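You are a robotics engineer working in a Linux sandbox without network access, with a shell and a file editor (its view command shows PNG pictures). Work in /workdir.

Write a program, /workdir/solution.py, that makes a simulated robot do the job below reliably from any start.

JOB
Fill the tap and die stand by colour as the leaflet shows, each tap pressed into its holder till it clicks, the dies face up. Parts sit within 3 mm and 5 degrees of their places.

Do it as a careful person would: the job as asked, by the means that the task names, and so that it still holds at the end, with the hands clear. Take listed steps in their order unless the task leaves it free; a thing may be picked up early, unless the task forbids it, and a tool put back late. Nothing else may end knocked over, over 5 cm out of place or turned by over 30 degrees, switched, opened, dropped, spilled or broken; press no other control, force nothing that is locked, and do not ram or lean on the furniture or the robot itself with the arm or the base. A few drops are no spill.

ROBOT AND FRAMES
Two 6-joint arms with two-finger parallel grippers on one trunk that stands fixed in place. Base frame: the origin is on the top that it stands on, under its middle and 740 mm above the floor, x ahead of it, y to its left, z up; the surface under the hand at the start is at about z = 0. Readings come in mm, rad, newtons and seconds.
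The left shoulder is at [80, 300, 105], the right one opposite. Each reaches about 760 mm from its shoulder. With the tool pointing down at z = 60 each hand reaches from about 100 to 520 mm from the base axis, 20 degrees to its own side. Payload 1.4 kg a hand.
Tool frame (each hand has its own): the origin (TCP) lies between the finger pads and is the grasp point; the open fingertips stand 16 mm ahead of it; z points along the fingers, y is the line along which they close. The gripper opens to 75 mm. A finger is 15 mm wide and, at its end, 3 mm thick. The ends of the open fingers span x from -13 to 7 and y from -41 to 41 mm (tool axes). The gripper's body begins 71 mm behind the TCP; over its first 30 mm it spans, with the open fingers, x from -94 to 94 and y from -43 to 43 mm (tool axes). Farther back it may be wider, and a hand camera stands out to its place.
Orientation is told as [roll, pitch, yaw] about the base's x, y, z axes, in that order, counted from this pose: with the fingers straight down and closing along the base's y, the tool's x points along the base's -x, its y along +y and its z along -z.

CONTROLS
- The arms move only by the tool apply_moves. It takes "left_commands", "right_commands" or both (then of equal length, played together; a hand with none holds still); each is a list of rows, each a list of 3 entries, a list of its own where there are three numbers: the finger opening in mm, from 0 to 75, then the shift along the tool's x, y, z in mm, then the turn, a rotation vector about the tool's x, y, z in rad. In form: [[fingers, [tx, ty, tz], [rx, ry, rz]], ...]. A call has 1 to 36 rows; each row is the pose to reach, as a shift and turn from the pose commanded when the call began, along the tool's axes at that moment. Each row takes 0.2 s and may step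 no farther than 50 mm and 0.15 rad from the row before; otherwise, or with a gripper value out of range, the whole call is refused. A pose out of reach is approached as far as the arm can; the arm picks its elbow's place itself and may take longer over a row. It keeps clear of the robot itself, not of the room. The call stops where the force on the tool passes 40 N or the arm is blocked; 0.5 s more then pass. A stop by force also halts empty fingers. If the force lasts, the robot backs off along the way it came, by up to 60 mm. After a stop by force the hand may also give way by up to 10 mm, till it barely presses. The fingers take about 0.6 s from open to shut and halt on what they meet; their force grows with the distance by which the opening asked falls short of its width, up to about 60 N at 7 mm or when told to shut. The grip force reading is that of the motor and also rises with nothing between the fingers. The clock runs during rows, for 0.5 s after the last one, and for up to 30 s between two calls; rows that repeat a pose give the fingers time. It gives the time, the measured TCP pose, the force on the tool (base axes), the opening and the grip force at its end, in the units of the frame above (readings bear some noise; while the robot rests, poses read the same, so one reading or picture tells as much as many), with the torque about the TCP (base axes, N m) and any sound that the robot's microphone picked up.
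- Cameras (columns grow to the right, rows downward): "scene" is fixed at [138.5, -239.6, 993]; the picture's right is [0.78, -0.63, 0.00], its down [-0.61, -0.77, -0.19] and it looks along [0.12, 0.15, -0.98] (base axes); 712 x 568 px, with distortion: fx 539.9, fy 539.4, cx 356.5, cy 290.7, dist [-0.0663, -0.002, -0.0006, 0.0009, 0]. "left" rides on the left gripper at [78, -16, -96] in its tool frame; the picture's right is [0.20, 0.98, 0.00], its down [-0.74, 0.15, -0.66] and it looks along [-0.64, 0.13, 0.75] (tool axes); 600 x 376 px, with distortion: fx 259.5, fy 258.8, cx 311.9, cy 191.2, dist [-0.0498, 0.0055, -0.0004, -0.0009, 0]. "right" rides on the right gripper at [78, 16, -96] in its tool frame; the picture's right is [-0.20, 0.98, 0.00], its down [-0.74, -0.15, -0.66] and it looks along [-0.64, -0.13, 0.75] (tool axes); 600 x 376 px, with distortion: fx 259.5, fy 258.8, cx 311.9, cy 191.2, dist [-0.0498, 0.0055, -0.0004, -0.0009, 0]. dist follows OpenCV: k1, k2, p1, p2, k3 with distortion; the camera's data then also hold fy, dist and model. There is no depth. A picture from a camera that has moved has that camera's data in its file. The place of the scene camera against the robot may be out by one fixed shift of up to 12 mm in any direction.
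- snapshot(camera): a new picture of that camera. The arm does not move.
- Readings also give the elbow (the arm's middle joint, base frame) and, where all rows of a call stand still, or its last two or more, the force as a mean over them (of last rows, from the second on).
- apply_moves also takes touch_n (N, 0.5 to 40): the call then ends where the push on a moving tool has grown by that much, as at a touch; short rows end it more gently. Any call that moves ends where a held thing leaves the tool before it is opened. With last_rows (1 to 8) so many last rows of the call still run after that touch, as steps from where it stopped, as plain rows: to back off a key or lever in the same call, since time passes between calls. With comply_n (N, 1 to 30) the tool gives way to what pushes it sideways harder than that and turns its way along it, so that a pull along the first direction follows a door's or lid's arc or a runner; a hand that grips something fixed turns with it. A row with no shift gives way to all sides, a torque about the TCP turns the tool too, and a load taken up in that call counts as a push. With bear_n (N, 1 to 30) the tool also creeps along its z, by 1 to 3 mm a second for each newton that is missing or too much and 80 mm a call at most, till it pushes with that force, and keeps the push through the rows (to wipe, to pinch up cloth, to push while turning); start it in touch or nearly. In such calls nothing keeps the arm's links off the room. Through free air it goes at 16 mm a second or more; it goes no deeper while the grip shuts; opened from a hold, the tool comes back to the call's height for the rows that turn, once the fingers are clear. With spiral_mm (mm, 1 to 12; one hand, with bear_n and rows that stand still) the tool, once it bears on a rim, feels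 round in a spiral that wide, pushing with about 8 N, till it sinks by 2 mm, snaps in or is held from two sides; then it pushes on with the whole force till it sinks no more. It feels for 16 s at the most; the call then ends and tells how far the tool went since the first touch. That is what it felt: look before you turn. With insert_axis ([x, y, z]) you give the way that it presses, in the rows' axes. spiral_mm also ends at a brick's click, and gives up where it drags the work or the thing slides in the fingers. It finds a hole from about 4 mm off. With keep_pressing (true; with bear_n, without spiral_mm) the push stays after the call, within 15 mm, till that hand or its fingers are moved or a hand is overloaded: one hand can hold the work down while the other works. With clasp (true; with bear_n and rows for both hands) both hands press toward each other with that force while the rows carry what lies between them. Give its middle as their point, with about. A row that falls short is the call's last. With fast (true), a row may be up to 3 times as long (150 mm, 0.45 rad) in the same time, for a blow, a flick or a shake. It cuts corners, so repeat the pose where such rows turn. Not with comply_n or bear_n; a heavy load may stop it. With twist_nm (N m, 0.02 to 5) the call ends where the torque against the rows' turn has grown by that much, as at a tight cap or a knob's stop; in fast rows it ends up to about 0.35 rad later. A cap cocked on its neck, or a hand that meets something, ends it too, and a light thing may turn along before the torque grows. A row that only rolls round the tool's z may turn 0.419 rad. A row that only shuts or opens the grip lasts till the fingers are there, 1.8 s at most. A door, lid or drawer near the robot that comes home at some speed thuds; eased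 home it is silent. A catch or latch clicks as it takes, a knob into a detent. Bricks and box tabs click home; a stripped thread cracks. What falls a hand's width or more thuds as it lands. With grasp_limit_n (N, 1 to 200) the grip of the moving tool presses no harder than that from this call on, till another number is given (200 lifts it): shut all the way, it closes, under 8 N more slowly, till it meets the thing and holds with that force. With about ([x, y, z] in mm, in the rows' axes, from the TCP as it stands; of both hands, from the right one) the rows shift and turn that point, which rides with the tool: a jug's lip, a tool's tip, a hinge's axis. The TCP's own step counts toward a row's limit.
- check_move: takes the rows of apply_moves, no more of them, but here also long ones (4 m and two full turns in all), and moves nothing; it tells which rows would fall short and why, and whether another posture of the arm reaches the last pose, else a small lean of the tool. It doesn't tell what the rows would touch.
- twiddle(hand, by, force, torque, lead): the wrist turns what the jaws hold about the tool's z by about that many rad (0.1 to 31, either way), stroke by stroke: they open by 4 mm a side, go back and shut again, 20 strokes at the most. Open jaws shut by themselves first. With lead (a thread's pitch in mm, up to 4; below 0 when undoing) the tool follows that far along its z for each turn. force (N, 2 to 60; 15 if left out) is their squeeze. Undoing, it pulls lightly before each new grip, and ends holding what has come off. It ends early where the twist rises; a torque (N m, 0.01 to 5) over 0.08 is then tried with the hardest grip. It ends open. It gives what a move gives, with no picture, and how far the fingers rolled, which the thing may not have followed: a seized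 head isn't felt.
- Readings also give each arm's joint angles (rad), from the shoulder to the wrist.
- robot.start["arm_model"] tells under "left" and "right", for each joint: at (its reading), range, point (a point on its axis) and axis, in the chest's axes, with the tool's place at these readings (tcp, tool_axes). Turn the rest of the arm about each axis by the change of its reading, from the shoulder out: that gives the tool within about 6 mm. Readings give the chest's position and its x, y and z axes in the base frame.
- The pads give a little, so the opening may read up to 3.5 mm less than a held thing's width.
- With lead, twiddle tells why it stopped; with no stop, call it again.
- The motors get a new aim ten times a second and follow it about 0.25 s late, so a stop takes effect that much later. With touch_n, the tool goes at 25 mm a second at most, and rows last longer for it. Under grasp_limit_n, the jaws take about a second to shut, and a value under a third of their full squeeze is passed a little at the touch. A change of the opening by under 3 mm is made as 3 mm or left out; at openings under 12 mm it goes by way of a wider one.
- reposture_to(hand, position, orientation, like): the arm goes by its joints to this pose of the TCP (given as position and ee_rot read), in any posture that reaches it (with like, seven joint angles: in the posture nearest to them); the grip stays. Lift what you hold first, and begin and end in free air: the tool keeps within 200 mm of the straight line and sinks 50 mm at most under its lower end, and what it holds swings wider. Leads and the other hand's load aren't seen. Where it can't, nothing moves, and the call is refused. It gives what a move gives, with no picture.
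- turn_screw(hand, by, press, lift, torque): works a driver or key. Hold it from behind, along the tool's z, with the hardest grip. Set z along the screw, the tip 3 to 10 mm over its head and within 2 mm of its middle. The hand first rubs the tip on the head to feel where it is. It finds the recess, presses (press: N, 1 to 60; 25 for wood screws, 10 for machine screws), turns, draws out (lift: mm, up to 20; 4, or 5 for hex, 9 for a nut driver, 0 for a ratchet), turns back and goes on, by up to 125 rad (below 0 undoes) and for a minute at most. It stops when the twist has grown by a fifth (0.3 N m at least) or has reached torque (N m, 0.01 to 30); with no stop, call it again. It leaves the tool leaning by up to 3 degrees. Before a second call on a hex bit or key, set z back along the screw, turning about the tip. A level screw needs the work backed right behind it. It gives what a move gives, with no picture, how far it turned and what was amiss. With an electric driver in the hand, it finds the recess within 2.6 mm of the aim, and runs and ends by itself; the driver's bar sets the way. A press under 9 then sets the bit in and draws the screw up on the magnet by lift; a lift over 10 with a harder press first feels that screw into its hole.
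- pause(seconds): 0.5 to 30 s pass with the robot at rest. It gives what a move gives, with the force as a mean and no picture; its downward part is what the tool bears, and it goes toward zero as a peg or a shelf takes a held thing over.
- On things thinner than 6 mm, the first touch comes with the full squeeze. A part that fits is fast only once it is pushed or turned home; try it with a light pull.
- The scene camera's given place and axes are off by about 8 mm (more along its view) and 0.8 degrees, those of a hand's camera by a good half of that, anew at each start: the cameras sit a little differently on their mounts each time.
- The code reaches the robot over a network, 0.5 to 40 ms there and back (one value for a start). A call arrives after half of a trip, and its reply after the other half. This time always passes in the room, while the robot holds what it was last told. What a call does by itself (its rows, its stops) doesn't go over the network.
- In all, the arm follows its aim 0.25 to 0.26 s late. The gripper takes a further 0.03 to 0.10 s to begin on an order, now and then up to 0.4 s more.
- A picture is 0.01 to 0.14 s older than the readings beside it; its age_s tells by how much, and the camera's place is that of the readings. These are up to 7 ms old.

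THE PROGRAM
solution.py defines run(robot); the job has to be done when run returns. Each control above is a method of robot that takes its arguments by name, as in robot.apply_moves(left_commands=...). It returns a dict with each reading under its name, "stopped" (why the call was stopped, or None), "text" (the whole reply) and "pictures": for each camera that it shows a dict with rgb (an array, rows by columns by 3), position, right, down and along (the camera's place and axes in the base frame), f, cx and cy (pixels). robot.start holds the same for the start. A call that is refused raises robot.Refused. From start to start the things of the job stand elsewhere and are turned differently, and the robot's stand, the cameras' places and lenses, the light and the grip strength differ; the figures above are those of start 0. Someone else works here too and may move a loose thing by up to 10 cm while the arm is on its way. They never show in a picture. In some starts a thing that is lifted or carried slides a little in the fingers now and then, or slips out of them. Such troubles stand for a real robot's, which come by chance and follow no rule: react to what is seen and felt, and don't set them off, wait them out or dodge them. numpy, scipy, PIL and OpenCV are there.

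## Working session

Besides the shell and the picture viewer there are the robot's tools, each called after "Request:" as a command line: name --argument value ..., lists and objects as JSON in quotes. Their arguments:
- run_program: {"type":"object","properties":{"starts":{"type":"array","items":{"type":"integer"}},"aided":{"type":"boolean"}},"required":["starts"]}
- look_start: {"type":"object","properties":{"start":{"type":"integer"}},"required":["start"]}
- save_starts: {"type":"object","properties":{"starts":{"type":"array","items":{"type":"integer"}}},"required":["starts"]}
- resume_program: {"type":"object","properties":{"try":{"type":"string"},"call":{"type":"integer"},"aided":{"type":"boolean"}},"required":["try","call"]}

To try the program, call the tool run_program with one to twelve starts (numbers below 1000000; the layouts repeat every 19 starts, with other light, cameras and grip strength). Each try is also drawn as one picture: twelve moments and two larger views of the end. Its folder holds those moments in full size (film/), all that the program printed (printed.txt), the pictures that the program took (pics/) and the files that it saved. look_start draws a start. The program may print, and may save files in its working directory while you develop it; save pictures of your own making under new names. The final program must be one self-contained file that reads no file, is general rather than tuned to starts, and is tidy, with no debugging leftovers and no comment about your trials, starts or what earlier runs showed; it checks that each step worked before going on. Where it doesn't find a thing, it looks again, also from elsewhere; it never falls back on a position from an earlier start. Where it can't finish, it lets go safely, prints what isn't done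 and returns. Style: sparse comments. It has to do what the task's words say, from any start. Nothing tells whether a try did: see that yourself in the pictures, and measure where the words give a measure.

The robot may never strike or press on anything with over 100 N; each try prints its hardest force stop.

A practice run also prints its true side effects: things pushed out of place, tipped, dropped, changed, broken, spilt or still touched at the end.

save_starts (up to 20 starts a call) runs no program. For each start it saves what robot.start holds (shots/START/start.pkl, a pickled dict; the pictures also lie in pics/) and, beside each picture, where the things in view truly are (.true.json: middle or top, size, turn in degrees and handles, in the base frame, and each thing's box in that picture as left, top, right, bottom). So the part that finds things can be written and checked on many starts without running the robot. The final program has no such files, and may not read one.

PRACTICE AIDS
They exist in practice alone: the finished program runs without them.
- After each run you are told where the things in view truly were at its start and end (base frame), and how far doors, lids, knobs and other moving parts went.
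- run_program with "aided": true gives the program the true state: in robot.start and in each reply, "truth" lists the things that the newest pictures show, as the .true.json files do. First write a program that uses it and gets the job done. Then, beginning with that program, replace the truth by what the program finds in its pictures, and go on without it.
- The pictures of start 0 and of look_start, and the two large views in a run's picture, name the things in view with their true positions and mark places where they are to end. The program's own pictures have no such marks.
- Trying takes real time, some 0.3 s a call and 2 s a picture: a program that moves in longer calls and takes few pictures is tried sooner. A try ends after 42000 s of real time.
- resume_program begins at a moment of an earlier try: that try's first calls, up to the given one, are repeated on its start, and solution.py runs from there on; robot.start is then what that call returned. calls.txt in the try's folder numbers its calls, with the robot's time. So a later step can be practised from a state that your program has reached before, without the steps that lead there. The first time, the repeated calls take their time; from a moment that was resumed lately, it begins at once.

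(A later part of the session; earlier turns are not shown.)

View /workdir/tmp/a.png

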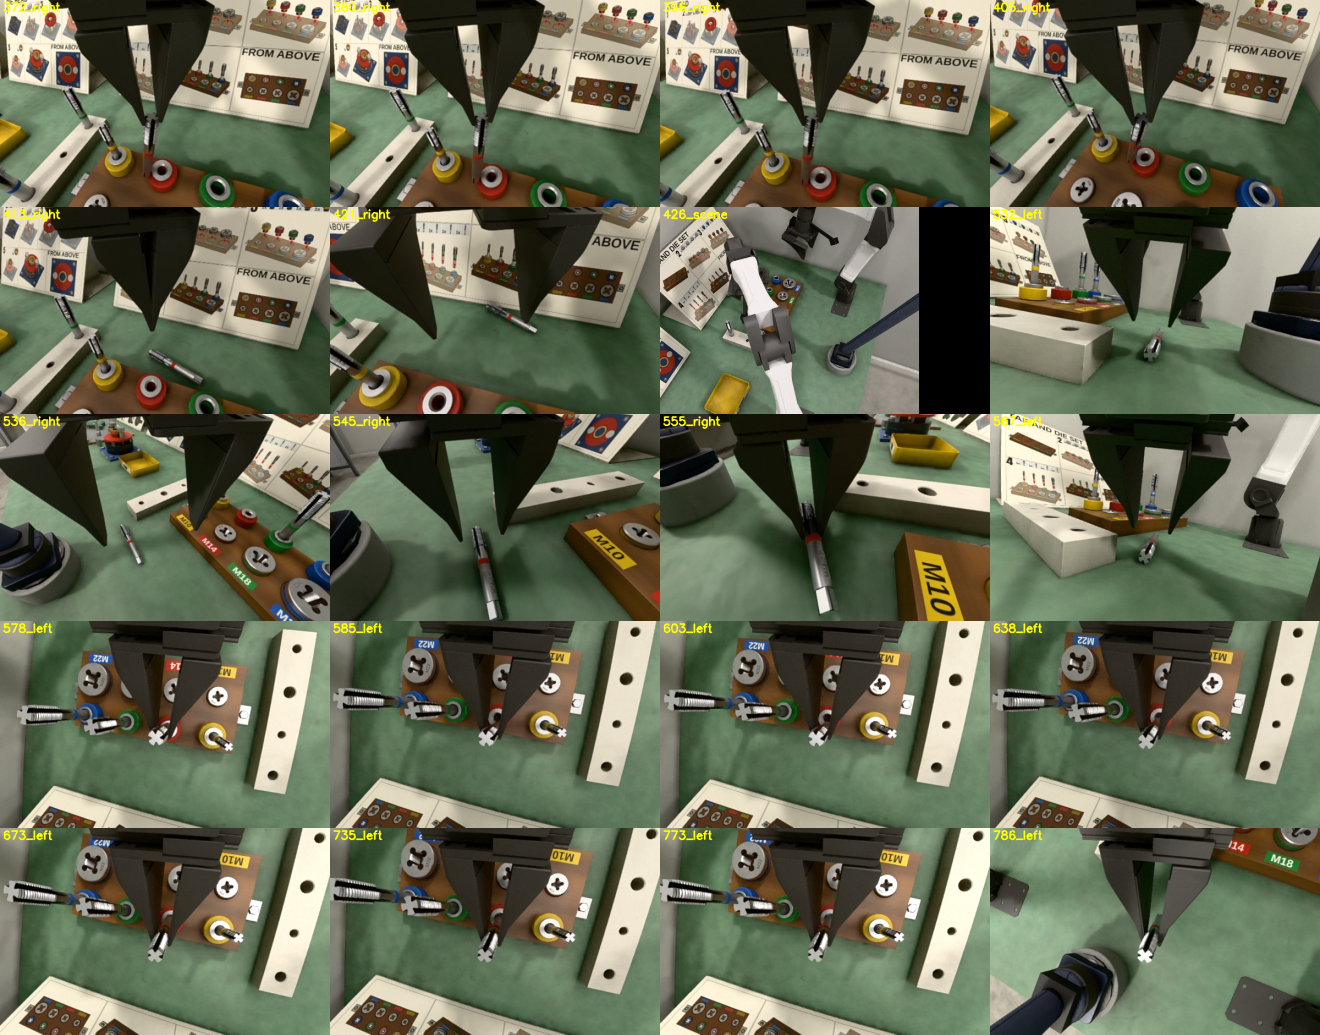

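```bash
cd /workdir && ls runs/059_start483/pics | grep png | awk -F_ '$1+0>=335 && $1+0<=413' | sort -n | sed 's/.png//; s/_right/r/; s/_left/l/; s/_scene/S/' | tr '\n' ' '; python3 - <<'E'
import cv2,glob,numpy as np,os
fs=sorted(glob.glob('/workdir/runs/059_start483/pics/*.png'),key=lambda f:int(os.path.basename(f).split('_')[0]))
fs=[f for f in fs if 350<=int(os.path.basename(f).split('_')[0])<=413]
ims=[]
for f in fs:
    im=np.ascontiguousarray(cv2.imread(f)[::-1,::-1])
    if 'right' in f: im=im[156:376,170:390]
    else: im=im[78:298,190:410]
    im=cv2.resize(im,(264,264))
    cv2.putText(im,os.path.basename(f)[:5],(5,20),0,0.7,(0,255,255),2); ims.append(im)
while len(ims)%5: ims.append(ims[0]*0)
cv2.imwrite('/workdir/tmp/a.png',np.vstack([np.hstack(ims[i:i+5]) for i in range(0,len(ims),5)]))
E
```

```text
336r 337l 351r 353r 355r 357r 359r 364r 365l 372r 373l 380r 381l 385r 386l 391r 392l 396r 397l 405r 406l 413r 
```

View /workdir/tmp/a.png

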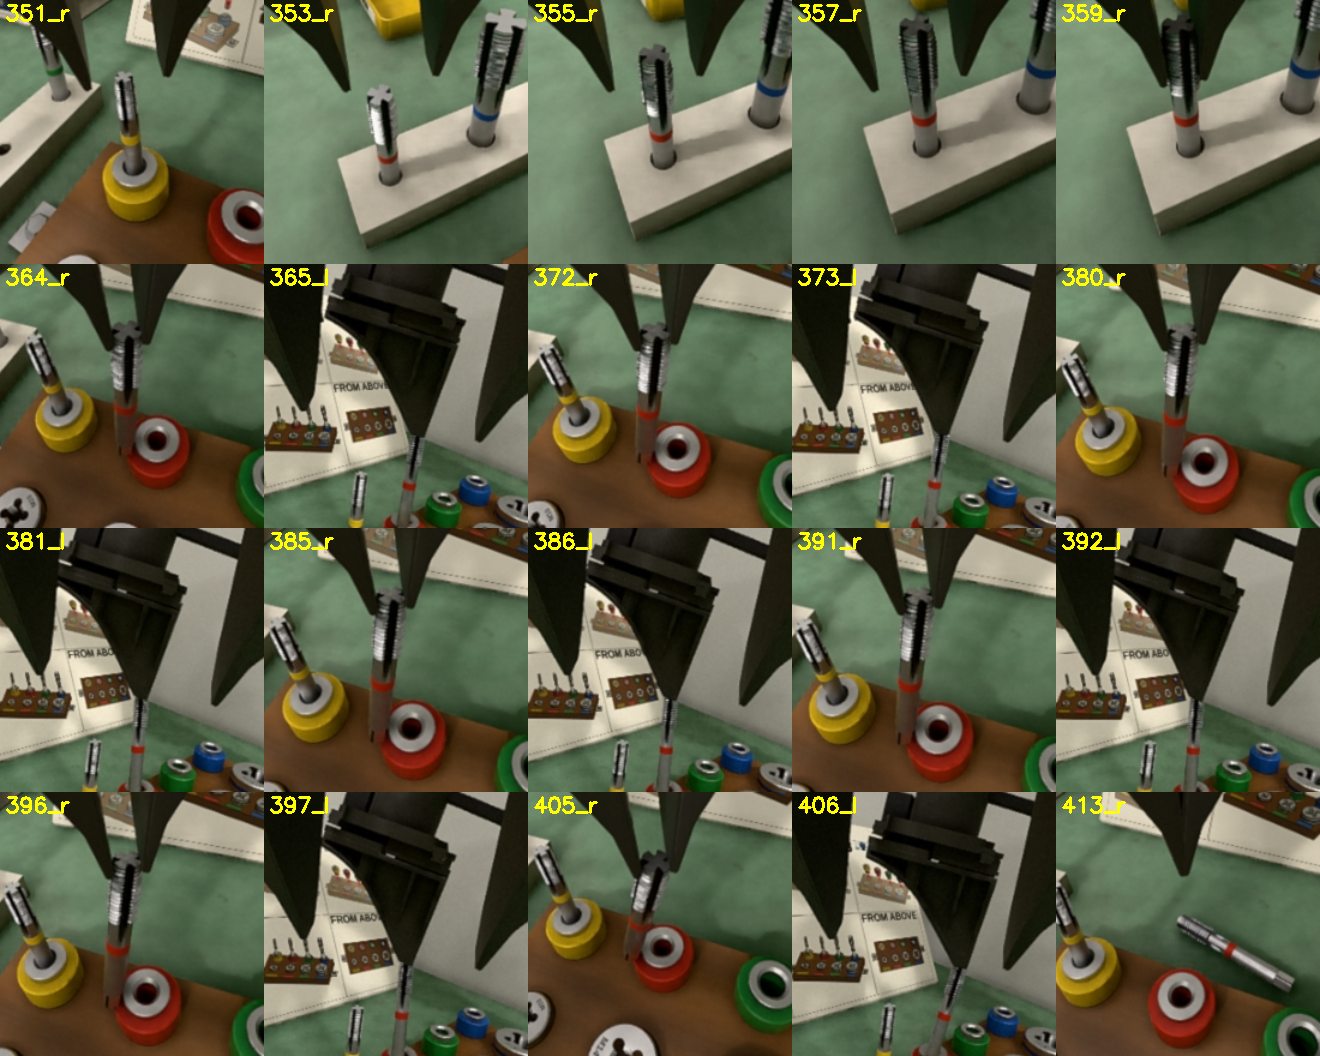

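```bash
cd /workdir && cat dev/lib9.py; cat dev/mk.sh; ls dev; sed -n 296,565p solution.py
```

```text
exec(open('/workdir/dev/lib.py').read())
def old_view(b,run,n):
    f=glob.glob('/workdir/runs/%s/pics/%03d_*.png'%(run,n))[0]; p=json.load(open(f[:-4]+'.json')); p['rgb']=cv2.imread(f)[...,::-1]
    v=View(p); v.arms=[]; name=f.split('_')[-1][:-4]
    if name=='scene': v.source,v.state,v.gap=b.scene,v.T,None
    else:
        arm=[a for a in b.arms if a.side==name][0]; q=arm.motors.ik(v.T@inv(arm.seat)); v.source,v.state,v.gap=arm,(q,np.zeros(6)),75
    return b.aimed(v)
#!/bin/sh
cd /workdir; cat src/[a-z]_*.py "$@" > solution.py; python3 -c "import ast;ast.parse(open('solution.py').read())"; wc -l solution.py
arm1.py
both.sh
cam0.py
cmp.py
drops.py
e1.py
e10.py
e11.py
e12.py
e13.py
e14.py
e15.py
e16.py
e17.py
e18.py
e19.py
e2.py
e20.py
e21.py
e22.py
e23.py
e3.py
e4.py
e5.py
e6.py
e7.py
e8.py
e9.py
ed.py
ends.py
final.py
kin0.py
late.py
lib.py
lib8.py
lib9.py
mem.py
mem2.py
mk.sh
mon.sh
n.sh
pics.py
pp.py
q.sh
rec.py
shapefit.py
smoke.py
sum.py
sv.py
t1.py
t10.py
t100.py
t101.py
t102.py
t103.py
t104.py
t105.py
t11.py
t12.py
t13.py
t14.py
t15.py
t16.py
t17.py
t18.py
t19.py
t2.py
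t20.py
t21.py
t22.py
t23.py
t24.py
t25.py
t26.py
t27.py
t28.py
t3.py
t30.py
t31.py
t32.py
t33.py
t34.py
t35.py
t36.py
t37.py
t38.py
t39.py
t4.py
t40.py
t41.py
t42.py
t43.py
t5.py
t50.py
t51.py
t52.py
t53.py
t54.py
t55.py
t56.py
t57.py
t58.py
t59.py
t6.py
t60.py
t61.py
t62.py
t63.py
t64.py
t65.py
t66.py
t67.py
t68.py
t69.py
t7.py
t70.py
t71.py
t72.py
t73.py
t74.py
t75.py
t76.py
t77.py
t78.py
t8.py
t80.py
t81.py
t82.py
t83.py
t84.py
t85.py
t86.py
t87.py
t88.py
t89.py
t89o.py
t9.py
t90.py
t91.py
t92.py
t93.py
t94.py
t95.py
t96.py
t97.py
t98.py
# ---------------------------------------------------------------- shapes

def edges(P, along, out, kind, side=1):
    """Rows of edge samples: point, tangent, outward way, material, and the side it lies on (0: any step in colour)."""
    rows = np.empty((len(P), 11))
    rows[:, :3], rows[:, 3:6], rows[:, 6:9], rows[:, 9], rows[:, 10] = P, along, out, kind, side
    return rows


def line(a, b, out, kind, n, side=1):
    a, b = np.array(a, float), np.array(b, float)
    f = 0.1 + 0.8 * np.arange(n)[:, None] / max(n - 1, 1)
    return edges(a + (b - a) * f, unit(b - a), out, kind, side)


@functools.cache
def spokes(n):
    a = (np.arange(n) + 0.5) * 2 * np.pi / n
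    out = np.c_[np.cos(a), np.sin(a), np.zeros(n)]
    return out, cross(UP, out)


def circle(centre, r, kind, n, side=1):
    out, along = spokes(n)
    return edges(centre + r * out, along, out, kind, side)


def rectangle(centre, hx, hy, kind, nx, ny):
    c = np.array(centre, float)
    return np.vstack([line(c + (s * hx, -hy, 0), c + (s * hx, hy, 0), (s, 0, 0), kind, ny) for s in (1, -1)]
                     + [line(c + (-hx, s * hy, 0), c + (hx, s * hy, 0), (0, s, 0), kind, nx) for s in (1, -1)])


def limbs(eye, r, z0, z1, kind, n):
    spread = np.arccos(min(r / max(np.hypot(eye[0], eye[1]), 1e-6), 1.0))
    if spread < 0.5:
        return np.zeros((0, 11))
    rows = []
    for a in np.arctan2(eye[1], eye[0]) + np.array([spread, -spread]):
        out = np.array([np.cos(a), np.sin(a), 0])
        rows.append(line(r * out + UP * z0, r * out + UP * z1, out, kind, n))
    return np.vstack(rows)


def facing(rows, eye):
    return ((eye - rows[:, :3]) * rows[:, 6:9]).sum(1) > 0


def blocked(P, eye, r, z0, z1):
    """Whether an upright cylinder lies between the points and the eye."""
    d = eye - P
    a, b = np.maximum((d[:, :2] ** 2).sum(1), 1e-9), (P[:, :2] * d[:, :2]).sum(1)
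    disc = b * b - a * ((P[:, :2] ** 2).sum(1) - r * r)
    root = np.sqrt(np.maximum(disc, 0))
    dz = np.where(np.abs(d[:, 2]) < 1e-6, 1e-6, d[:, 2])
    t0, t1 = (z0 - P[:, 2]) / dz, (z1 - P[:, 2]) / dz
    first = np.maximum(np.maximum((-b - root) / a, np.minimum(t0, t1)), 0)
    return (disc > 0) & (first < np.minimum(np.minimum((-b + root) / a, np.maximum(t0, t1)), 1))


def drum(eye, r, z0, z1, kind, n, m, side=1):
    """The silhouette of a cylinder."""
    rows = [limbs(eye, r, z0, z1, kind, m)]
    for z, way in ((z1, 1), (z0, -1)):
        rim = circle(UP * z, r, kind, n)
        rows.append(rim[facing(rim, eye) != ((eye[2] - z) * way > 0)])
        rows[-1][:, 8] = way
    rows = np.vstack(rows)
    rows[:, 10] = side
    return rows


def stripe(eye, r, z0, z1, kind, n):
    """Both edges of a painted band, where it faces the eye."""
    rows = []
    for z, way in ((z1, 1), (z0, -1)):
        rim = circle(UP * z, r, kind, n)
        rim = rim[(unit(eye - rim[:, :3]) * rim[:, 6:9]).sum(1) > 0.35]
        rim[:, 6:9] = UP * way
        rows.append(rim)
    return np.vstack(rows)


PAD = np.array([0.0, 0.0, 12.0])


def toe(tilt):
    """How far the fingertips reach below the pad's point."""
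    return 4 * np.cos(tilt) + max(6 * np.sin(tilt), -11 * np.sin(tilt))


class Part:
    """A round part, with its origin in the middle of its foot."""

    def __init__(self, colour):
        self.colour, self.name = colour, COLOURS[colour] + " " + type(self).__name__.lower()

    def grasp(self, T, R, waist=None):
        """The tool's pose, turned by R, that takes the part at T by its usual waist or by another."""
        tilt, held = np.arctan2(-R[2, 0], -R[2, 2]), R.T @ T[:3, :3]
        usual, bite = self.bite(T, tilt)
        p = at(T, UP * (self.height / 2 if endwise(held) else waist or usual))
        floor = Stand.height * (self.lowest(T) > 20) + abs(R[2, 1]) * (self.radius + 8)
        return pose(R, p + unit(UP - R[:, 1] * R[2, 1]) * (toe(tilt) - min(bite, p[2] - floor - 1)) - R @ PAD)

    def span(self, held):
        """The widest that the part is between the fingers."""
        return self.height + 16 * norm(held[::2, 2]) if endwise(held) else 2 * self.radius + 16 * abs(held[1, 2])

    def holds(self):
        """All ways to take it when it lies: the waist, the hand's turn from its axis and lean about it, and a cost."""
        square = [(self.mark, 0, lean, 20 * lean ** 2) for lean in np.linspace(-0.42, 0.42, 5)] + [(self.mark, np.pi / 2, 0, 2)]
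        return square + [(self.mark, turn + skew, 0, 10) for turn in (0, np.pi / 2) for skew in (-0.35, 0.35)]

    def standing_holds(self):
        """The same for a part that stands; the turn counts from the line to the arm's base."""
        leans = np.linspace(-1, 1, 5) * min((self.height - 4) / (2 * self.radius + 8), 0.2)
        return [(self.mark, turn, lean, 150 * lean ** 2) for turn in np.radians(range(-70, 71, 7)) for lean in leans]

    def laid(self, x, y, z, yaw, sag=0):
        """The pose on its side, with the marked spot over (x, y) and the foot dipping by the angle sag."""
        T = pose(rot(UP * yaw) @ rot([0, np.pi / 2 - sag, 0]))
        return shifted(T, (x, y, z - self.lowest(T)) - T[:3, 2] * (1, 1, 0) * self.mark)

    def lowest(self, T):
        return T[2, 3] + min(T[2, 2] * end - r * norm(T[:2, 2]) for r, *ends in self.solids for end in ends)

    def painted_at(self, p, R, eye):
        """The pose, turned by R, at which the eye sees the middle of the paint at p."""
        rows = self.outline((eye - p) @ R + UP * self.mark)
        paint = rows[rows[:, 9] == self.colour, :3]
        return pose(R, p - R @ (paint.mean(0) if len(paint) else UP * self.mark))

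    def likeness(self, view, T):
        return 1.0

    def visible(self, rows, eye):
        rows = np.vstack(rows)
        for r, z0, z1 in self.solids:
            rows = rows[~blocked(rows[:, :3], eye, r - 0.5, z0 + 0.5, z1 - 0.5)]
        return rows


class Die(Part):
    rest, depth, sags, turn_step = 0.0, 4.0, (0.0, -np.pi / 2), 0.25

    def __init__(self, colour):
        super().__init__(colour)
        self.radius, self.height = ((15, 11), (19, 14), (22.5, 18), (27.5, 22))[colour]
        self.solids, self.mark, self.slim = [(self.radius, 0, self.height)], self.height / 2, self.radius
        self.weight, self.paint = 6.3e-5 * np.pi * self.radius ** 2 * self.height, 8 * self.radius
        self.spot = STEEL, self.height, np.array([0.65, 0.9, 1.15, 1.5]) * self.radius
        self.place = np.array([-17.5, Stand.COLUMNS[colour], Stand.height - self.depth])

    def bite(self, T, tilt):
        return self.mark, 8 if lying(T) else self.mark - max(5, 0.37 * self.height) + 2 * abs(tilt)

    def turned_over(self, T):
        return T @ pose(DOWN, UP * self.height)

    def lettering(self, view, T):
        """How much dark lettering a picture shows round the face; the four holes cancel out."""
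        P = spokes(144)[0][:, None] * np.linspace(0.5, 0.96, 24)[:, None] * self.radius + UP * self.height
        dark = cv2.morphologyEx(view.kind_at(LIGHT, view.project(at(T, P))), cv2.MORPH_BLACKHAT, np.ones((1, 13)))
        quarters = ndimage.uniform_filter1d(dark[:, 8:16].mean(1), 13, mode="wrap").reshape(4, 36)
        return quarters - np.median(quarters, 0)

    def outline(self, eye):
        r, middle = self.radius, self.height / 2
        way = np.sign(eye[2] - middle)
        far = circle(UP * (middle + way * (middle - 0.5)), r - 0.4, STEEL, 48)
        near = circle(UP * (middle + way * (middle - 1.0)), r, LIGHT, 48)
        band = stripe(eye, r + 0.1, middle - 2, middle + 2, self.colour, 32)
        if abs(eye[2] - middle) - middle > 0.22 * norm(eye):
            return np.vstack([far[~facing(far, eye)], near[facing(near, eye)], band])
        under = circle(UP * (middle - way * (middle - 0.7)), r - 0.3, LIGHT, 24, 0)
        return np.vstack([band, limbs(eye, r, middle - 2, middle + 2, self.colour, 4), under[facing(under, eye)]])


class Holder(Part):
    radius, slim, height, mark, weight, paint = 19.0, 19.0, 46.0, 30.0, 1.5, 700
    rest, depth, sags, turn_step = 0.0, 20.0, (0.0, 0.3, -0.73, -np.pi / 2), 0.3
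    solids = [(12.2, 0, 20), (18.9, 21, 38.5), (13, 38.5, 45.4)]

    def __init__(self, colour):
        super().__init__(colour)
        self.spot = colour, 28.0, (0, 17, 32, 45)
        self.place = np.array([42.5, Stand.COLUMNS[colour], Stand.height - self.depth])

    def bite(self, T, tilt):
        return self.mark, 6

    def outline(self, eye):
        nose, lip = drum(eye, 13, 41, 45.3, STEEL, 32, 0), circle(UP * 45.2, 13, LIGHT, 32)
        stub = drum(eye, 12.2, 0.5, 19, LIGHT, 24, 5, -1)
        sleeve = drum(eye, 18.95, 21.3, 38.4, self.colour, 40, 6)
        if eye[2] < 20:
            # The sleeve's underside is black.
            band = stripe(eye, 18.95, 21.3, 38.4, self.colour, 40)
            sleeve[sleeve[:, 2] < 22, 9:] = LIGHT, -1
            sleeve = np.vstack([sleeve, band[band[:, 2] < 22]])
            stub = stub[~blocked(stub[:, :3], 2 * stub[:, :3] - eye, *self.solids[1])]
        rows = [sleeve, nose[nose[:, 2] > 44], stub[stub[:, 2] < 18.5]]
        rows = self.visible(rows + [lip[facing(lip, eye) & (eye[2] > 46 + 0.4 * norm(eye))]], eye)
        # Between the fingers its top is shaded, so any step in colour has to do.
        rows[(rows[:, 2] > 38) & (norm(eye - UP * self.mark) < 150), 10] = 0
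        return rows


class Tap(Part):
    rest, depth, mark, sags, turn_step = 5.0, 24.0, 50.5, (0.02,), 0.17

    def __init__(self, colour):
        super().__init__(colour)
        self.radius, self.slim, self.height = ((5, 4.9, 88), (7, 5.5, 98), (8.5, 7, 112), (10.5, 7.9, 118))[colour]
        self.solids = [(self.slim, 0, self.height - 32), (self.radius, self.height - 32, self.height)]
        self.weight, self.paint = 7.5e-5 * np.pi * self.slim ** 2 * self.height, 11 * self.slim
        self.spot = colour, 55.0, (0, 4, 14, 24), 6
        self.place = np.array([42.5, Stand.COLUMNS[colour], Stand.height - Holder.depth + Holder.height - self.depth])
        self.ring = (47.2, 46.8, 48.2, 48.8)[colour]

    def bite(self, T, tilt):
        return 66 if lying(T) else self.height - 16, 9

    def span(self, held):
        on_shank = at(inv(held), PAD)[2] < self.height - 45
        return 2 * (self.slim if on_shank else self.radius)

    def holds(self):
        leans = np.linspace(-1, 1, 5) * (self.slim - 3) / (self.radius + 8)
        waists = np.linspace(7, self.height - 8, 9)
        return [(waist, 0, lean, 12 * (2 * waist / self.height - 1) ** 4 + 80 * lean ** 2) for waist in waists for lean in leans]

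    def outline(self, eye):
        r, z0, z1 = self.slim + 0.1, self.ring, self.ring + 5.6
        sides = limbs(eye, self.slim, 16, z0, LIGHT, 8)
        sides[:, 10] = 0
        return np.vstack([stripe(eye, r, z0, z1, self.colour, 24), limbs(eye, r, z0 + 0.5, z1 - 0.5, self.colour, 4), sides])

    def likeness(self, view, T):
        """Whether there is metal on both sides of the ring: smooth below it and fluted above."""
        across = unit(cross(T[:3, 2], view.eye - T[:3, 3])) * self.slim * np.linspace(-0.7, 0.7, 7)[:, None]
        along = np.array([[18], [self.height - 27]]) + np.arange(0, 23, 2)
        uv = view.project(at(T, UP * along[..., None])[:, :, None] + across)
        light = view.kind_at(LIGHT, uv)
        rough = np.abs(np.diff(light, 2, 2)).mean((1, 2)) + np.abs(np.diff(light, 1, 1)).mean((1, 2))
        other = np.max([view.kind_at(kind, uv[:, :, 2:5]) for kind in (TABLE, WOOD, self.colour)], 0).mean((1, 2)).max()
        return ramp(other, 0.8, 0.3) * (0.6 + 0.4 * ramp(rough[1] / (rough[0] + 0.01), 0.6, 1.5) * view.sees(uv).mean())


class Plinth:
    """The stand or the rack, as far as it hides the foot of a part in it."""
    solids, height = [(40, 0, 25)], 27


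class Stand:
    COLUMNS = (102.0, 37.0, -30.0, -102.0)
    name, solids, height, half = "stand", (), 26.0, np.array([69.2, 140.1])

    def label(self, colour):
        return np.array([-57.15, self.COLUMNS[colour], self.height])

    def outline(self, eye):
        rim = rectangle(UP * self.height, *self.half, WOOD, 16, 32)
        rows = [rim[~facing(rim, eye)]]
        for colour, y in enumerate(self.COLUMNS):
            rows += [circle((42.45, y, self.height), 12.85, LIGHT, 20, -1), rectangle(self.label(colour), 8.2, 22.2, colour, 3, 8)]
        return np.vstack(rows)
```

```bash
cd /workdir && sed -n 566,1127p solution.py
```

```text
# ---------------------------------------------------------------- edge fitting

def pixel_normals(view, T, rows):
    p = view.project(at(T, rows[:, :3]))
    t = unit(view.project(at(T, rows[:, :3] + 0.3 * rows[:, 3:6])) - p)
    n = np.c_[t[:, 1], -t[:, 0]]
    way = ((view.project(at(T, rows[:, :3] + 0.3 * rows[:, 6:9])) - p) * n).sum(1)
    return p, n * np.where(way < 0, -1, 1)[:, None]


def exposed(view, shape, T, others=()):
    rows = shape.outline(at(inv(T), view.eye))
    if lying(T):
        # Steel faces on edge mirror the bench.
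        rows[(rows[:, 9] >= STEEL) & (rows[:, 10] > 0), 10] = 0
    P = at(T, rows[:, :3])
    keep = view.sees(view.project(P))
    for other, where in others:
        aside = norm(cross(where[:3, 3] - T[:3, 3], unit(view.eye - T[:3, 3])))
        if isinstance(shape, Part) and aside > other.height + shape.height + 30:
            continue
        back = inv(where)
        for r, z0, z1 in other.solids:
            keep &= ~blocked(at(back, P), at(back, view.eye), r + 2, z0 - 1, z1 + 2)
    return rows[keep], keep.mean() if len(keep) else 0.0


def contrast(view, rows, p, n, step):
    """How well the pixels p separate each sample's material from its surroundings, 0 to 1."""
    kind, side = rows[:, 9].astype(int), rows[:, 10]
    inner, outer = p - step * n, p + step * n
    inside = view.kind_at(kind, inner)
    rise = side * (inside - view.kind_at(kind, outer))
    if not side.all() or YELLOW in kind:
        drop = np.log((sample(view.rgb, inner) + 8) / (sample(view.rgb, outer) + 8))
        # Shaded wood looks yellow too, but is darker than the paint.
        rise = np.where(kind == YELLOW, np.maximum(rise, inside * (drop[..., 1] - 0.1)), rise)
        rise = np.where(side, rise, 1.5 * norm(drop))
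    return np.clip(rise, 0, 1)


def trace(view, T, rows, reach):
    p, n = pixel_normals(view, T, rows)
    s = np.arange(-reach - 1, reach + 1.01, 0.5)
    G = p + n * s[:, None, None]
    colour = sample(view.rgb, G, cv2.INTER_CUBIC)
    change, s = colour[2:] - colour[:-2], s[1:-1]
    # Green paint differs from the green bench more in depth of colour than in brightness.
    slope = np.hypot(norm(change), change @ (1, -2, 1) * (rows[:, 9] == GREEN))
    fitting = contrast(view, rows, G[1:-1], n, 1.5)
    peak = (slope[1:-1] >= slope[:-2]) & (slope[1:-1] >= slope[2:])
    merit = (np.sqrt(slope) * fitting * np.exp(-0.5 * (s[:, None] / reach) ** 2))[1:-1] * peak
    j, i = merit.argmax(0) + 1, np.arange(len(p))
    a, b, c = slope[j - 1, i], slope[j, i], slope[j + 1, i]
    offset = s[j] + 0.25 * np.clip((a - c) / np.minimum(a - 2 * b + c, -1e-6), -1, 1)
    weight = ramp(fitting[j, i], 0.08, 0.3) * ramp(b, 2, 6) * (merit.max(0) > 0)
    return p + n * offset[:, None], n, weight


def scan(view, shape, T, shifts, others=()):
    """How well a picture shows a shape's edges, for each shift of its pose."""
    rows = exposed(view, shape, T, others)[0]
    if len(rows) < 8:
        return np.zeros(len(shifts))
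    p = view.project(at(T, rows[:, :3]) + shifts[:, None])
    return (np.sqrt(contrast(view, rows, p, pixel_normals(view, T, rows)[1], 2.0)) * view.sees(p)).mean(1)


def best_shift(view, shape, T, shifts, others=()):
    return shifted(T, shifts[np.argmax(scan(view, shape, T, shifts, others) - 0.03 * norm(shifts) / norm(shifts).max())])


def disc(radius, step):
    g = np.arange(-int(radius / step), int(radius / step) + 1) * step
    P = np.stack(np.meshgrid(g, g, [0.0]), -1).reshape(-1, 3)
    return P[np.linalg.norm(P, axis=1) <= radius]


class Fit:
    """Pose of a shape from its edges in a picture; spread is the prior's sigma in the shape's own axes."""

    def __init__(self, view, shape, T, spread, others=(), reaches=(5, 3, 2)):
        spread = np.asarray(spread, float)
        prior = np.linalg.inv(np.diag(spread ** 2) if spread.ndim == 1 else spread)
        start, x = T, np.zeros(6)
        self.T, self.info, self.support, self.count, self.shown = T, np.zeros((6, 6)), 0.0, 0, 0.0
        self.view, self.camera, self.shape = view, view.T, shape
        for reach in reaches:
            rows, self.shown = exposed(view, shape, self.T, others)
            if len(rows) < 8:
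                self.support = self.count = 0.0
                return
            q, n, w = trace(view, self.T, rows, reach)
            P, sigma = rows[:, :3], 0.4 * np.sqrt(max(len(rows) / 25, 1))
            for _ in range(4):
                p = view.project(at(self.T, P + 1e-4 * np.eye(4, 3, -1)[:, None]))
                e, slope = ((p[0] - q) * n).sum(1), ((p[1:] - p[0]) * n).sum(2).T * 1e4
                A = np.hstack([cross(P, slope), slope])
                k = w / (1 + (e / (0.25 * reach)) ** 2) / sigma ** 2
                self.info = A.T @ (A * k[:, None])
                x = x - np.linalg.solve(self.info + prior, A.T @ (k * e) + prior @ x)
                self.T = nudged(start, x)
            good = (np.abs(((view.project(at(self.T, P)) - q) * n).sum(1)) < 1.0) * w
            self.support, self.count = good.mean(), good.sum()


class Fingers:
    """Outline of the two fingers in the tool frame."""
    INNER = np.array([[6, 0, 16], [-4.7, 0, 16.2], [-14.2, 0, 6], [-21.9, 0, -4], [-31.7, 0, -18], [-41.8, 0, -32]])
    OUTER = np.array([[6, 2.6, 16], [6.7, 7, -11.5], [7.2, 19.2, -42]])
    SECTIONS = (14.5, -5, 3), (7, -13, 4), (-3, -21, 6), (-14, -29, 9), (-28, -43, 14), (-44, -66, 20), (-60, -95, 26)

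    def __init__(self, gap):
        self.gap = gap

    def outline(self, eye):
        rows = []
        for s in (1, -1):
            inner, outer = (V * (1, s, 1) + (0, s * self.gap / 2, 0) for V in (self.INNER, self.OUTER))
            rows += [line(a, b, (-1, -s, 1), LIGHT, n, -1) for a, b, n in zip(inner, inner[1:], (4, 5, 5, 6, 6))]
            rows += [line(a, b, (0, s, 0), LIGHT, n, -1) for a, b, n in zip(outer, outer[1:], (12, 18))]
            rows.append(line(inner[0], outer[0], UP, LIGHT, 2, -1))
        return np.vstack(rows)

    def hulls(self):
        tip = [(x, y, 16) for x in (6, -5) for y in (0, 2.6)]
        waist = [(x, y, -11.5) for x in (7, -28) for y in (0, 7)]
        root = [(x, y, z) for x, z in ((7, -42), (5, -54), (-15, -80), (-60, -55)) for y in (0, 26)]
        parts = [np.array(V) * (1, s, 1) + (0, s * self.gap / 2, 0) for V in (tip + waist, waist + root) for s in (1, -1)]
        wide = max(self.gap / 2 + 28, 52)
        return parts + [np.array([(x, y, z) for x in (-8, -90) for y in (-wide, wide) for z in (-60, -110)])]

    def balls(self):
        out = []
        for z, back, thick in self.SECTIONS:
            r = thick / 2
            for x in np.linspace(back + r, 7 - r, int((7 - back) / (r + 8)) + 1):
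                out += [(x, s * (self.gap / 2 + r), z, r) for s in (1, -1)]
        return out


# ---------------------------------------------------------------- searching a picture

FIELD = np.mgrid[-70:740:3, -720:460:3, 0:1].astype(float)[..., 0].transpose(1, 2, 0)


def annulus(inner, outer):
    g = np.arange(-int(outer / 3), int(outer / 3) + 1) * 3
    d = np.hypot(*np.meshgrid(g, g))
    K = ((d >= inner) & (d <= outer)).astype(np.float32)
    return K / K.sum()


def patches(view, kind, z, radii, lonely=1):
    """Over the bench at height z, how well the picture shows a patch of one material, of about the given size."""
    P = FIELD + UP * z
    uv, ahead = view.project(P), (P - view.eye) @ view.T[:3, 2]
    seen = view.sees(uv) & (ahead > 0.55 * norm(P - view.eye)) & (view.focal[0] > 0.4 * ahead)
    plan = sample(view.maps[kind], uv) * seen
    return cv2.filter2D(plan, -1, annulus(*radii[:2])) - lonely * cv2.filter2D(plan, -1, annulus(*radii[2:]))


def peaks(score, places, count, allowed):
    i, j = np.nonzero((score >= cv2.dilate(score, np.ones((9, 9)))) & allowed)
    out = []
    for p in places[i, j][np.argsort(-score[i, j])]:
        if len(out) < count and all(norm(p - o) > 20 for o in out):
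            out.append(p)
    return out


def spots(view, kind, z, radii, lonely=1, count=3, allowed=True):
    score = patches(view, kind, z, radii, lonely)
    return peaks(score, FIELD, count, (score > 0.1 + 0.1 / lonely) & allowed)


@functools.cache
def attitudes(step):
    """Turns that lead a part's axis every way, about a step apart."""
    return [rot(UP * yaw) @ rot([0, lean, 0]) for lean in np.linspace(0, np.pi, 2 * int(np.pi / 2 / step) + 1)
            for yaw in np.linspace(0, 2 * np.pi, int(2 * np.pi * np.sin(lean) / step) + 1, endpoint=False)]


def find_stand(view, stand):
    """The stand's best fit in a picture, starting from pairs of its labels."""
    labels = [spots(view, c, stand.height, (0, 8, 32, 45), count=5) for c in range(4)]
    guesses = []
    for a, b in itertools.combinations(range(4), 2):
        for p, q in itertools.product(labels[a], labels[b]):
            if 0.75 < np.linalg.norm(p - q) / (stand.COLUMNS[a] - stand.COLUMNS[b]) < 1.3:
                T = flat(0, 0, 0, np.arctan2(q[0] - p[0], p[1] - q[1]))
                T = shifted(T, (p + q - at(T, stand.label(a) + stand.label(b))) * (0.5, 0.5, 0))
                uv = view.project(at(T, [(x, y, stand.height) for x in (-30, 0, 20) for y in range(-120, 121, 30)]))
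                near = sum(any(np.linalg.norm((at(T, stand.label(c)) - p)[:2]) < 22 for p in labels[c]) for c in range(4))
                guesses.append((near + 4 * (view.kind_at(WOOD, uv) * view.sees(uv)).mean(), T))
    fits = []
    for _, T in sorted(guesses, key=lambda g: -g[0])[:3]:
        T = Fit(view, stand, T, [0.05] * 3 + [15] * 3, reaches=(10, 8, 5)).T
        fits.append(Fit(view, stand, T, [0.05] * 3 + [15] * 3))
    return max(fits, key=lambda f: f.count, default=None)


# ---------------------------------------------------------------- the arms

class Camera:
    """The fixed camera, with the error of its given pose."""

    def __init__(self):
        self.x = np.zeros(6)
        self.mean, self.info = np.zeros(6), np.diag(1 / np.array([0.012] * 3 + [9, 9, 14]) ** 2)

    def camera(self, state):
        return nudged(state, self.x)

    def sensitivity(self, state, p):
        return rigid_sensitivity(self.camera(state), p)


def rigid_sensitivity(T, p):
    """Turn, and shift at p, per turn and shift along the axes of T."""
    R = T[:3, :3]
    return np.block([[R, np.zeros((3, 3))], [cross(R.T, p - T[:3, 3]).T, R]])


class Hand:
    """Where a hand truly is: joint offsets, sag, backlash, the camera's seat and the base's lean, learnt from pictures."""
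    SPREAD = np.array([0.03] * 6 + [0.002, 0.002, 0.01, 0.01, 0.01, 0.01] + [0.003]
                      + [0.008] * 3 + [4, 4, 6] + [0.004, 0.007, 0.001, 1.5, 2, 1.5])

    def __init__(self, start, side):
        self.side = side
        self.chain, self.motors = (Chain(start["arm_model"][side], np.array(start["chest position"], float)) for _ in range(2))
        self.mean, self.info = np.zeros(25), np.diag(1 / self.SPREAD ** 2)
        self.mean[[1, 20]] = 0.012, -0.018
        self.x = self.mean.copy()
        reading = pose(Rotation.from_euler("xyz", start[side + "_ee_rot"]).as_matrix() @ DOWN, start[side + "_position"])
        self.seat = inv(reading) @ View(start["pictures"][side]).T

    @property
    def x(self):
        return self._x

    @x.setter
    def x(self, x):
        base = flat(*self.chain.base)
        self._x, self.chain.lean = x, nudged(base, x[19:]) @ inv(base)

    @property
    def mount(self):
        return nudged(self.seat, self.x[13:19])

    def terms(self, q, way):
        weight = self.chain.weight(q)
        slack = np.clip(weight / 0.05 - np.multiply(way, (1, 0, 0, 0, 0, 1)), -1, 1)
        return np.c_[np.eye(6), np.diag(weight - (0, 4, 5, 0, 0, 0)), slack]

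    def true_joints(self, q, way):
        return q + self.terms(q, way) @ self.x[:13]

    def camera(self, state):
        return self.chain.fk(self.true_joints(*state)) @ self.mount

    def sensitivity(self, state, p):
        T, points, axes = self.chain.links(self.true_joints(*state))
        joints = np.vstack([axes.T, cross(axes, p - points).T]) @ self.terms(*state)
        return np.c_[joints, rigid_sensitivity(T @ self.mount, p), rigid_sensitivity(flat(*self.chain.base), p)]

    def fit_mount(self, views):
        """Finds the camera's seat from the fingers' outline in pictures, given as (view, gap)."""
        info, x = np.diag(1 / self.SPREAD[13:19] ** 2), np.zeros(6)
        for view, gap in views:
            keep, view.T, view.open = (view.T, view.open), nudged(self.seat, x), np.ones_like(view.open)
            cov = np.linalg.inv(info)
            reach = 3 * np.sqrt(cov[3, 3]) + 1
            shifts = np.vstack([disc(reach, 0.8) + UP * z * reach for z in (-1, -0.5, 0, 0.5, 1)]) @ view.T[:3, :3].T
            S = rigid_sensitivity(view.T, np.zeros(3))
            fit = Fit(view, Fingers(gap), best_shift(view, Fingers(gap), np.eye(4), shifts), S @ cov @ S.T * 4)
            if fit.support > 0.45:
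                seen = inv(self.seat) @ inv(fit.T) @ view.T
                gain = S.T @ fit.info @ S
                x = np.linalg.solve(info + gain, info @ x + gain @ np.r_[rotvec(seen[:3, :3]), seen[:3, 3]])
                info = info + gain
            view.T, view.open = keep
        self.x[13:19] = self.mean[13:19] = x
        self.info[13:19, 13:19] = info

    def mask(self, view, gap):
        for hull in Fingers(gap).hulls():
            uv = np.clip(view.project(hull, self.mount), -2000, 2000)
            cv2.fillConvexPoly(view.open, cv2.convexHull(uv.round().astype(np.int32)), 0)
        view.open = cv2.erode(view.open, np.ones((7, 7), np.uint8))


class Arm(Hand):
    """Moves one arm in joint space, leading each joint by its friction and by the load."""
    STIFFNESS = np.array([80, 80, 80, 10, 10, 10]) * 1e3
    FRICTION = np.array([6, 13, 17, 14, 12, 17]) * 1e-3
    BREAKAWAY = np.array([13, 33, 26, 25, 20, 18]) * 1e-3
    SCATTER = np.array([2.5, 4, 4.5, 2, 1.5, 2]) * 1e-3
    LINK_BALLS, UPPER_BALLS, BODY_BALLS = 8, 12, 30

    def __init__(self, robot, side):
        super().__init__(robot.start, side)
        self.robot, self.opening, self.load, self.clicked = robot, 75.0, None, False
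        self.stick, self.kick = self.FRICTION.copy(), np.tile(self.BREAKAWAY, (2, 1))
        self.way, self.doubt = np.zeros(6), np.ones(6)
        self.read(robot.start)
        self.aim, self.came_by = self.q.copy(), self.q[None]

    def read(self, reply):
        q = np.array(reply[self.side + "_joint angles"])[JOINTS]
        T = self.motors.fk(q)
        R = Rotation.from_euler("xyz", reply[self.side + "_ee_rot"]).as_matrix() @ DOWN
        w = 1 / np.array([0.15] * 3 + [8e-4] * 3)
        miss = np.r_[reply[self.side + "_position"] - T[:3, 3], rotvec(R @ T[:3, :3].T)] * w
        A = self.motors.jacobian(q) * w[:, None]
        self.q = q + np.linalg.solve(A.T @ A + np.eye(6) / 7e-4 ** 2, A.T @ miss)
        self.gap, self.reply = reply[self.side + "_finger_gap"], reply
        self.clicked = self.clicked or any(word in str(reply.get("heard")) for word in ("snap", "click"))

    @property
    def posture(self):
        return self.true_joints(self.q, self.way)

    @property
    def T(self):
        return self.chain.fk(self.posture)

    def lookout(self, heading, radius, z, turn, tilt):
        heading, turn = -np.sign(self.chain.base[1]) * np.radians([heading, turn])
        p = self.chain.base + radius * np.array([np.cos(heading), np.sin(heading)])
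        return pose(tool_rot(heading + turn, np.radians(tilt)), (*p, z))

    @property
    def parking(self):
        return self.lookout(-5, 190, 185, 0, 10)

    @property
    def parked(self):
        return norm(self.parking[:3, 3] - self.T[:3, 3]) < 30

    def readings_for(self, q):
        return q - self.terms(q, 0) @ self.x[:13]

    def spring(self, q, force, point):
        """The lead of the joints' aims that makes a point of the tool exert a force."""
        return self.chain.jacobian(q, point)[:3].T @ force / self.STIFFNESS

    def sag(self, q):
        return 0 if self.load is None else self.spring(q, UP * self.load[0], self.load[1])

    def commands(self, poses, opening):
        """The rows from the first of some poses through the others."""
        steps = [inv(poses[0]) @ T for T in poses[1:]]
        return {self.side + "_commands": [[opening, D[:3, 3].tolist(), rotvec(D[:3, :3]).tolist()] for D in steps]}

    def allows(self, T):
        """Whether the robot's own guard lets the arm fold as far as a true pose needs."""
        q = self.chain.ik(T)
        if q is None or q[2] < 2.15:
            return q is not None
        poses = [self.motors.fk(q) for q in np.linspace(self.aim, self.readings_for(q), 13)]
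        try:
            text = self.robot.check_move(**self.commands(poses, 75))["text"]
            return "no clear posture" not in text or "the other arm" in text
        except self.robot.Refused:
            return True

    def send(self, aims):
        limits = self.motors.limits
        aims = np.clip(aims, limits[:, 0] + 0.002, limits[:, 1] - 0.002)
        poses = [self.motors.fk(self.aim)]
        for T in map(self.motors.fk, aims):
            last = poses[-1]
            n = int(max(norm(T[:3, 3] - last[:3, 3]) / 48, norm(rotvec(T[:3, :3] @ last[:3, :3].T)) / 0.14)) + 1
            poses += [between(last, T, (i + 1) / n) for i in range(n)]
        for i in range(0, len(poses) - 1, 36):
            try:
                self.read(self.robot.apply_moves(**self.commands(poses[i:i + 37], self.opening)))
            except self.robot.Refused:
                raise Snag("the move was refused")
            if self.reply["stopped"] or "out of reach" in self.reply["text"]:
                self.aim, self.doubt = self.q + self.sag(self.q), np.ones(6)
                raise Snag("the arm was stopped")
        self.aim = aims[-1]
        if self.load and self.gap < 3:
            raise Snag("the part slipped out")

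    def follow(self, path, free=True):
        """Leads the joints along a path of readings; in free air, what they then lack corrects the leads."""
        last = turn = self.q
        way, rub, aims = np.zeros(6), np.zeros(6), []
        for q in path:
            moving, sign = np.abs(q - last) > 3e-4, np.sign(q - last)
            turn = np.where(moving & (sign * way < 0), last, turn)
            way, rub = np.where(moving, sign, way), np.where(moving, sign * self.stick, rub)
            last = np.where(moving, q, last)
            aims.append(last + rub + self.sag(q))
        self.send(aims + aims[-1:])
        if free and np.abs(self.q - last).max() > 0.05 + 0.03 * self.doubt.max():
            self.send(aims[:-6:-1])
            self.doubt = np.ones(6)
            raise Snag("the arm met something")
        moved = (self.q - turn) * way > 4e-3
        self.way = np.where(moved, way, self.way)
        if free:
            surplus = (self.aim - self.q - self.sag(self.q) - way * self.stick) * moved
            self.aim = self.aim - (0.3 + 0.55 * self.doubt) * surplus
            self.stick = np.clip(self.stick + 0.1 * np.clip(surplus * way, -0.01, 0.01), 0.5 * self.FRICTION, 1.7 * self.FRICTION)
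            self.doubt = np.where(moved, 0.55 * self.doubt, self.doubt)

    def run(self, corners):
        """Goes through true postures along straight lines in joint space, easing into each."""
        last, path, self.came_by = self.q, [], np.array(corners)
        for q in map(self.readings_for, corners):
            length = max(np.abs(q - last).max() / 0.11, norm(self.chain.fk(last)[:3, 3] - self.chain.fk(q)[:3, 3]) / 32)
            f = np.linspace(0, 1, int(length * 1.25) + 3)[1:]
            path += [last + (q - last) * x for x in 0.5 * f + 0.5 * np.sin(f * np.pi / 2)]
            last = q
        self.follow(path)

    def slide(self, T, step=12.0, free=True):
        """Goes to a true pose along a straight line, as far as it is within reach."""
        A = self.T
        n = int(max(norm(A[:3, 3] - T[:3, 3]) / step, norm(rotvec(A[:3, :3] @ T[:3, :3].T)) / 0.08)) + 1
        path = self.chain.postures(between(A, T, f) for f in np.linspace(0, 1, n + 1))
        if len(path) > 1:
            self.follow([self.q + self.readings_for(q) - self.readings_for(path[0]) for q in path[1:]], free)

    def pulse(self, step):
        """Brief pulls move joints by less than the jump with which they break loose under a steady one."""
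        q, way = self.q, np.sign(step)
        rest, index = q + self.sag(q), ((way > 0).astype(int), np.arange(6))
        self.send([rest + way * self.kick[index] + step / 0.8, rest + step])
        gone = (self.q - q) * way
        lack = np.abs(step) - gone + 0.004 * (gone < 0.25 * np.abs(step))
        self.kick[index] += 0.7 * np.abs(way) * np.clip(lack, -0.01, 0.01)
        self.kick = np.clip(self.kick, 0.3 * self.BREAKAWAY, 2.2 * self.BREAKAWAY)

    def settle(self, point, goal, sideways, upward, along=UP, tries=5):
        """Brings a point of the tool near a goal, moving as few joints as will do; errors are measured across `along`."""
        W = np.array([[1, 0, -along[0] / along[2]], [0, 1, -along[1] / along[2]], [0, 0, sideways / upward]])
        misses = []
        for _ in range(tries):
            miss, J = W @ (goal - at(self.T, point)), W @ self.chain.jacobian(self.posture, point)[:3]
            misses.append(max(norm(miss[:2]), abs(miss[2])))
            if misses[-1] < sideways or len(misses) > 2 and min(misses) > max(2.5, 0.8 * misses[0]):
                break
            choices = []
            for joints in (list(c) for n in (1, 2, 3) for c in itertools.combinations(range(5), n)):
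                A, step = J[:, joints], np.zeros(6)
                step[joints] = np.linalg.solve(A.T @ A + np.eye(len(joints)) * 30 ** 2, A.T @ miss)
                scatter = ((A * self.SCATTER[joints]) ** 2).sum()
                choices.append((norm(miss - J @ step) ** 2 + norm(30 * step) ** 2 + 0.5 * scatter, step))
            step = min(choices, key=lambda c: c[0])[1]
            if np.abs(step).max() > 0.025:
                self.follow([self.q + step])
            else:
                self.pulse(step)

    def descent(self, point):
        """The way a point of the tool goes when the shoulder alone moves, per millimetre of height."""
        way = self.chain.jacobian(self.posture, point)[:3, 1]
        return way / way[2]

    def dip(self, point, z):
        """Lowers a point of the tool to a height by the shoulder alone; what it meets is touched lightly."""
        lever = self.chain.jacobian(self.posture, point)[2, 1]
        self.follow([self.q + np.eye(6)[1] * (z - at(self.T, point)[2]) / lever], free=False)

    def press(self, point, first, last):
        """Changes a downward push at a point of the tool smoothly between two forces."""
        forces = np.linspace(first, last, int(abs(last - first) / 3.5) + 2)[1:]
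        self.send([self.q + self.spring(self.q, -UP * force, point) for force in np.r_[forces, last]])

    def grip(self, opening):
        self.opening = float(np.clip(opening, 0, 75))
        self.send([self.aim] * 2)

    def balls(self, Q, gap, held=None):
        """Spheres that cover the arm, for each true posture: the held part first, then fingers, hand and links."""
        side = np.sign(self.seat[1, 3])
        hand = Fingers(gap).balls() + [(x, y, -70, 13) for x in (-83, -57, -30, -4) for y in (-32, -11, 11, 32)]
        hand += [(-76, 0, -92, 16), (-44, 0, -92, 30)]
        hand += [(85, 17 * side, -104, 20), (52, 11 * side, -111, 13), (20, 5 * side, -116, 13), (-44, 0, -120, 38)]
        if held:
            shape, T = held
            hand = [(*at(T, p[:3]), p[3]) for p in cover(shape)] + hand
        P, frames, hand = self.chain.point, self.chain.frames(Q), np.array(hand, float)
        groups = [(5, at(self.chain.tool, hand[:, :3])), (3, np.array([P[4] - (21, 0, 0), self.chain.wrist])),
                  (2, np.linspace(P[3], P[2], 6))]
        centres = [p @ frames[j][:, :3, :3].transpose(0, 2, 1) + frames[j][:, None, :3, 3] for j, p in groups]
        return np.concatenate(centres, 1), np.r_[hand[:, 3], [40] * self.LINK_BALLS]

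    def bones(self, Q):
        """The base column and the upper arm as capsules."""
        P, frames = self.chain.point, self.chain.frames(Q)
        shoulder, elbow = (frames[1][:, :3, :3] @ P[j] + frames[1][:, :3, 3] for j in (1, 2))
        return [(np.tile(P[0] * (1, 1, 0), (len(Q), 1)), shoulder, 52), (shoulder, elbow, 36)]


def cover(shape):
    balls = []
    for r, z0, z1 in shape.solids:
        size = min(r, (z1 - z0) / 2)
        turns = np.arange(8) * np.pi / 4 if r > size + 2 else [0]
        balls += [((r - size) * np.cos(a), (r - size) * np.sin(a), z, size)
                  for z in np.linspace(z0 + size, z1 - size, int((z1 - z0) / 2 / size)) for a in turns]
    return balls


class Thing:
    """A shape at the place where it rests."""

    def __init__(self, shape, T):
        self.shape, self.T = shape, T


class Sighting:
    """A thing's pose as one picture gave it, relative to the camera."""
    FLOOR = np.array([0.004] * 3 + [0.5] * 3)

    def __init__(self, thing, fit):
        self.source, self.state, self.thing = fit.view.source, fit.view.state, thing
        self.relative = inv(fit.camera) @ fit.T
        if isinstance(thing.shape, Stand):
            self.info = np.linalg.inv(np.linalg.inv(fit.info + np.diag([1e-2] * 3 + [1e-4] * 3)) + np.diag(self.FLOOR ** 2))
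        else:
            self.info = np.zeros((6, 6))
            self.info[3:, 3:] = np.linalg.inv(np.linalg.inv(fit.info[3:, 3:] * 0.5 + np.eye(3) * 1e-4) + np.eye(3) * 0.8 ** 2)


def adjust(sightings, rounds=5):
    """Refits the cameras' errors and the things' places on the bench to all sightings."""
    sources = list({id(s.source): s.source for s in sightings}.values())
    things = list({id(s.thing): s.thing for s in sightings}.values())
    edges_at = np.cumsum([0] + [len(s.x) for s in sources] + [3] * len(things))
    span = {id(o): slice(a, b) for o, a, b in zip(sources + things, edges_at, edges_at[1:])}
    for turn in range(rounds):
        H, g = np.eye(edges_at[-1]) * 1e-6, np.zeros(edges_at[-1])
        for s in sources:
            i = span[id(s)]
            H[i, i] += s.info
            g[i] += s.info @ (s.x - s.mean)
        for s in sightings:
            seen, T = s.source.camera(s.state) @ s.relative, s.thing.T
            back = np.kron(np.eye(2), seen[:3, :3].T)
            e = back @ np.r_[rotvec(seen[:3, :3] @ T[:3, :3].T), seen[:3, 3] - T[:3, 3]]
            A = np.zeros((6, len(g)))
            A[:, span[id(s.source)]] = back @ s.source.sensitivity(s.state, seen[:3, 3])
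            A[:, span[id(s.thing)]] = -back[:, [3, 4, 2]]
            W = s.info / (1 + e @ s.info @ e / (4 + 30 * 0.3 ** turn * (rounds > 3)) ** 2)
            H += A.T @ W @ A
            g += A.T @ W @ e
        step = -np.linalg.solve(H, g)
        for s in sources:
            s.x = s.x + step[span[id(s)]]
        for t in things:
            dx, dy, yaw = step[span[id(t)]]
            t.T = pose(rot(UP * yaw * isinstance(t.shape, Stand)) @ t.T[:3, :3], t.T[:3, 3] + (dx, dy, 0))
```

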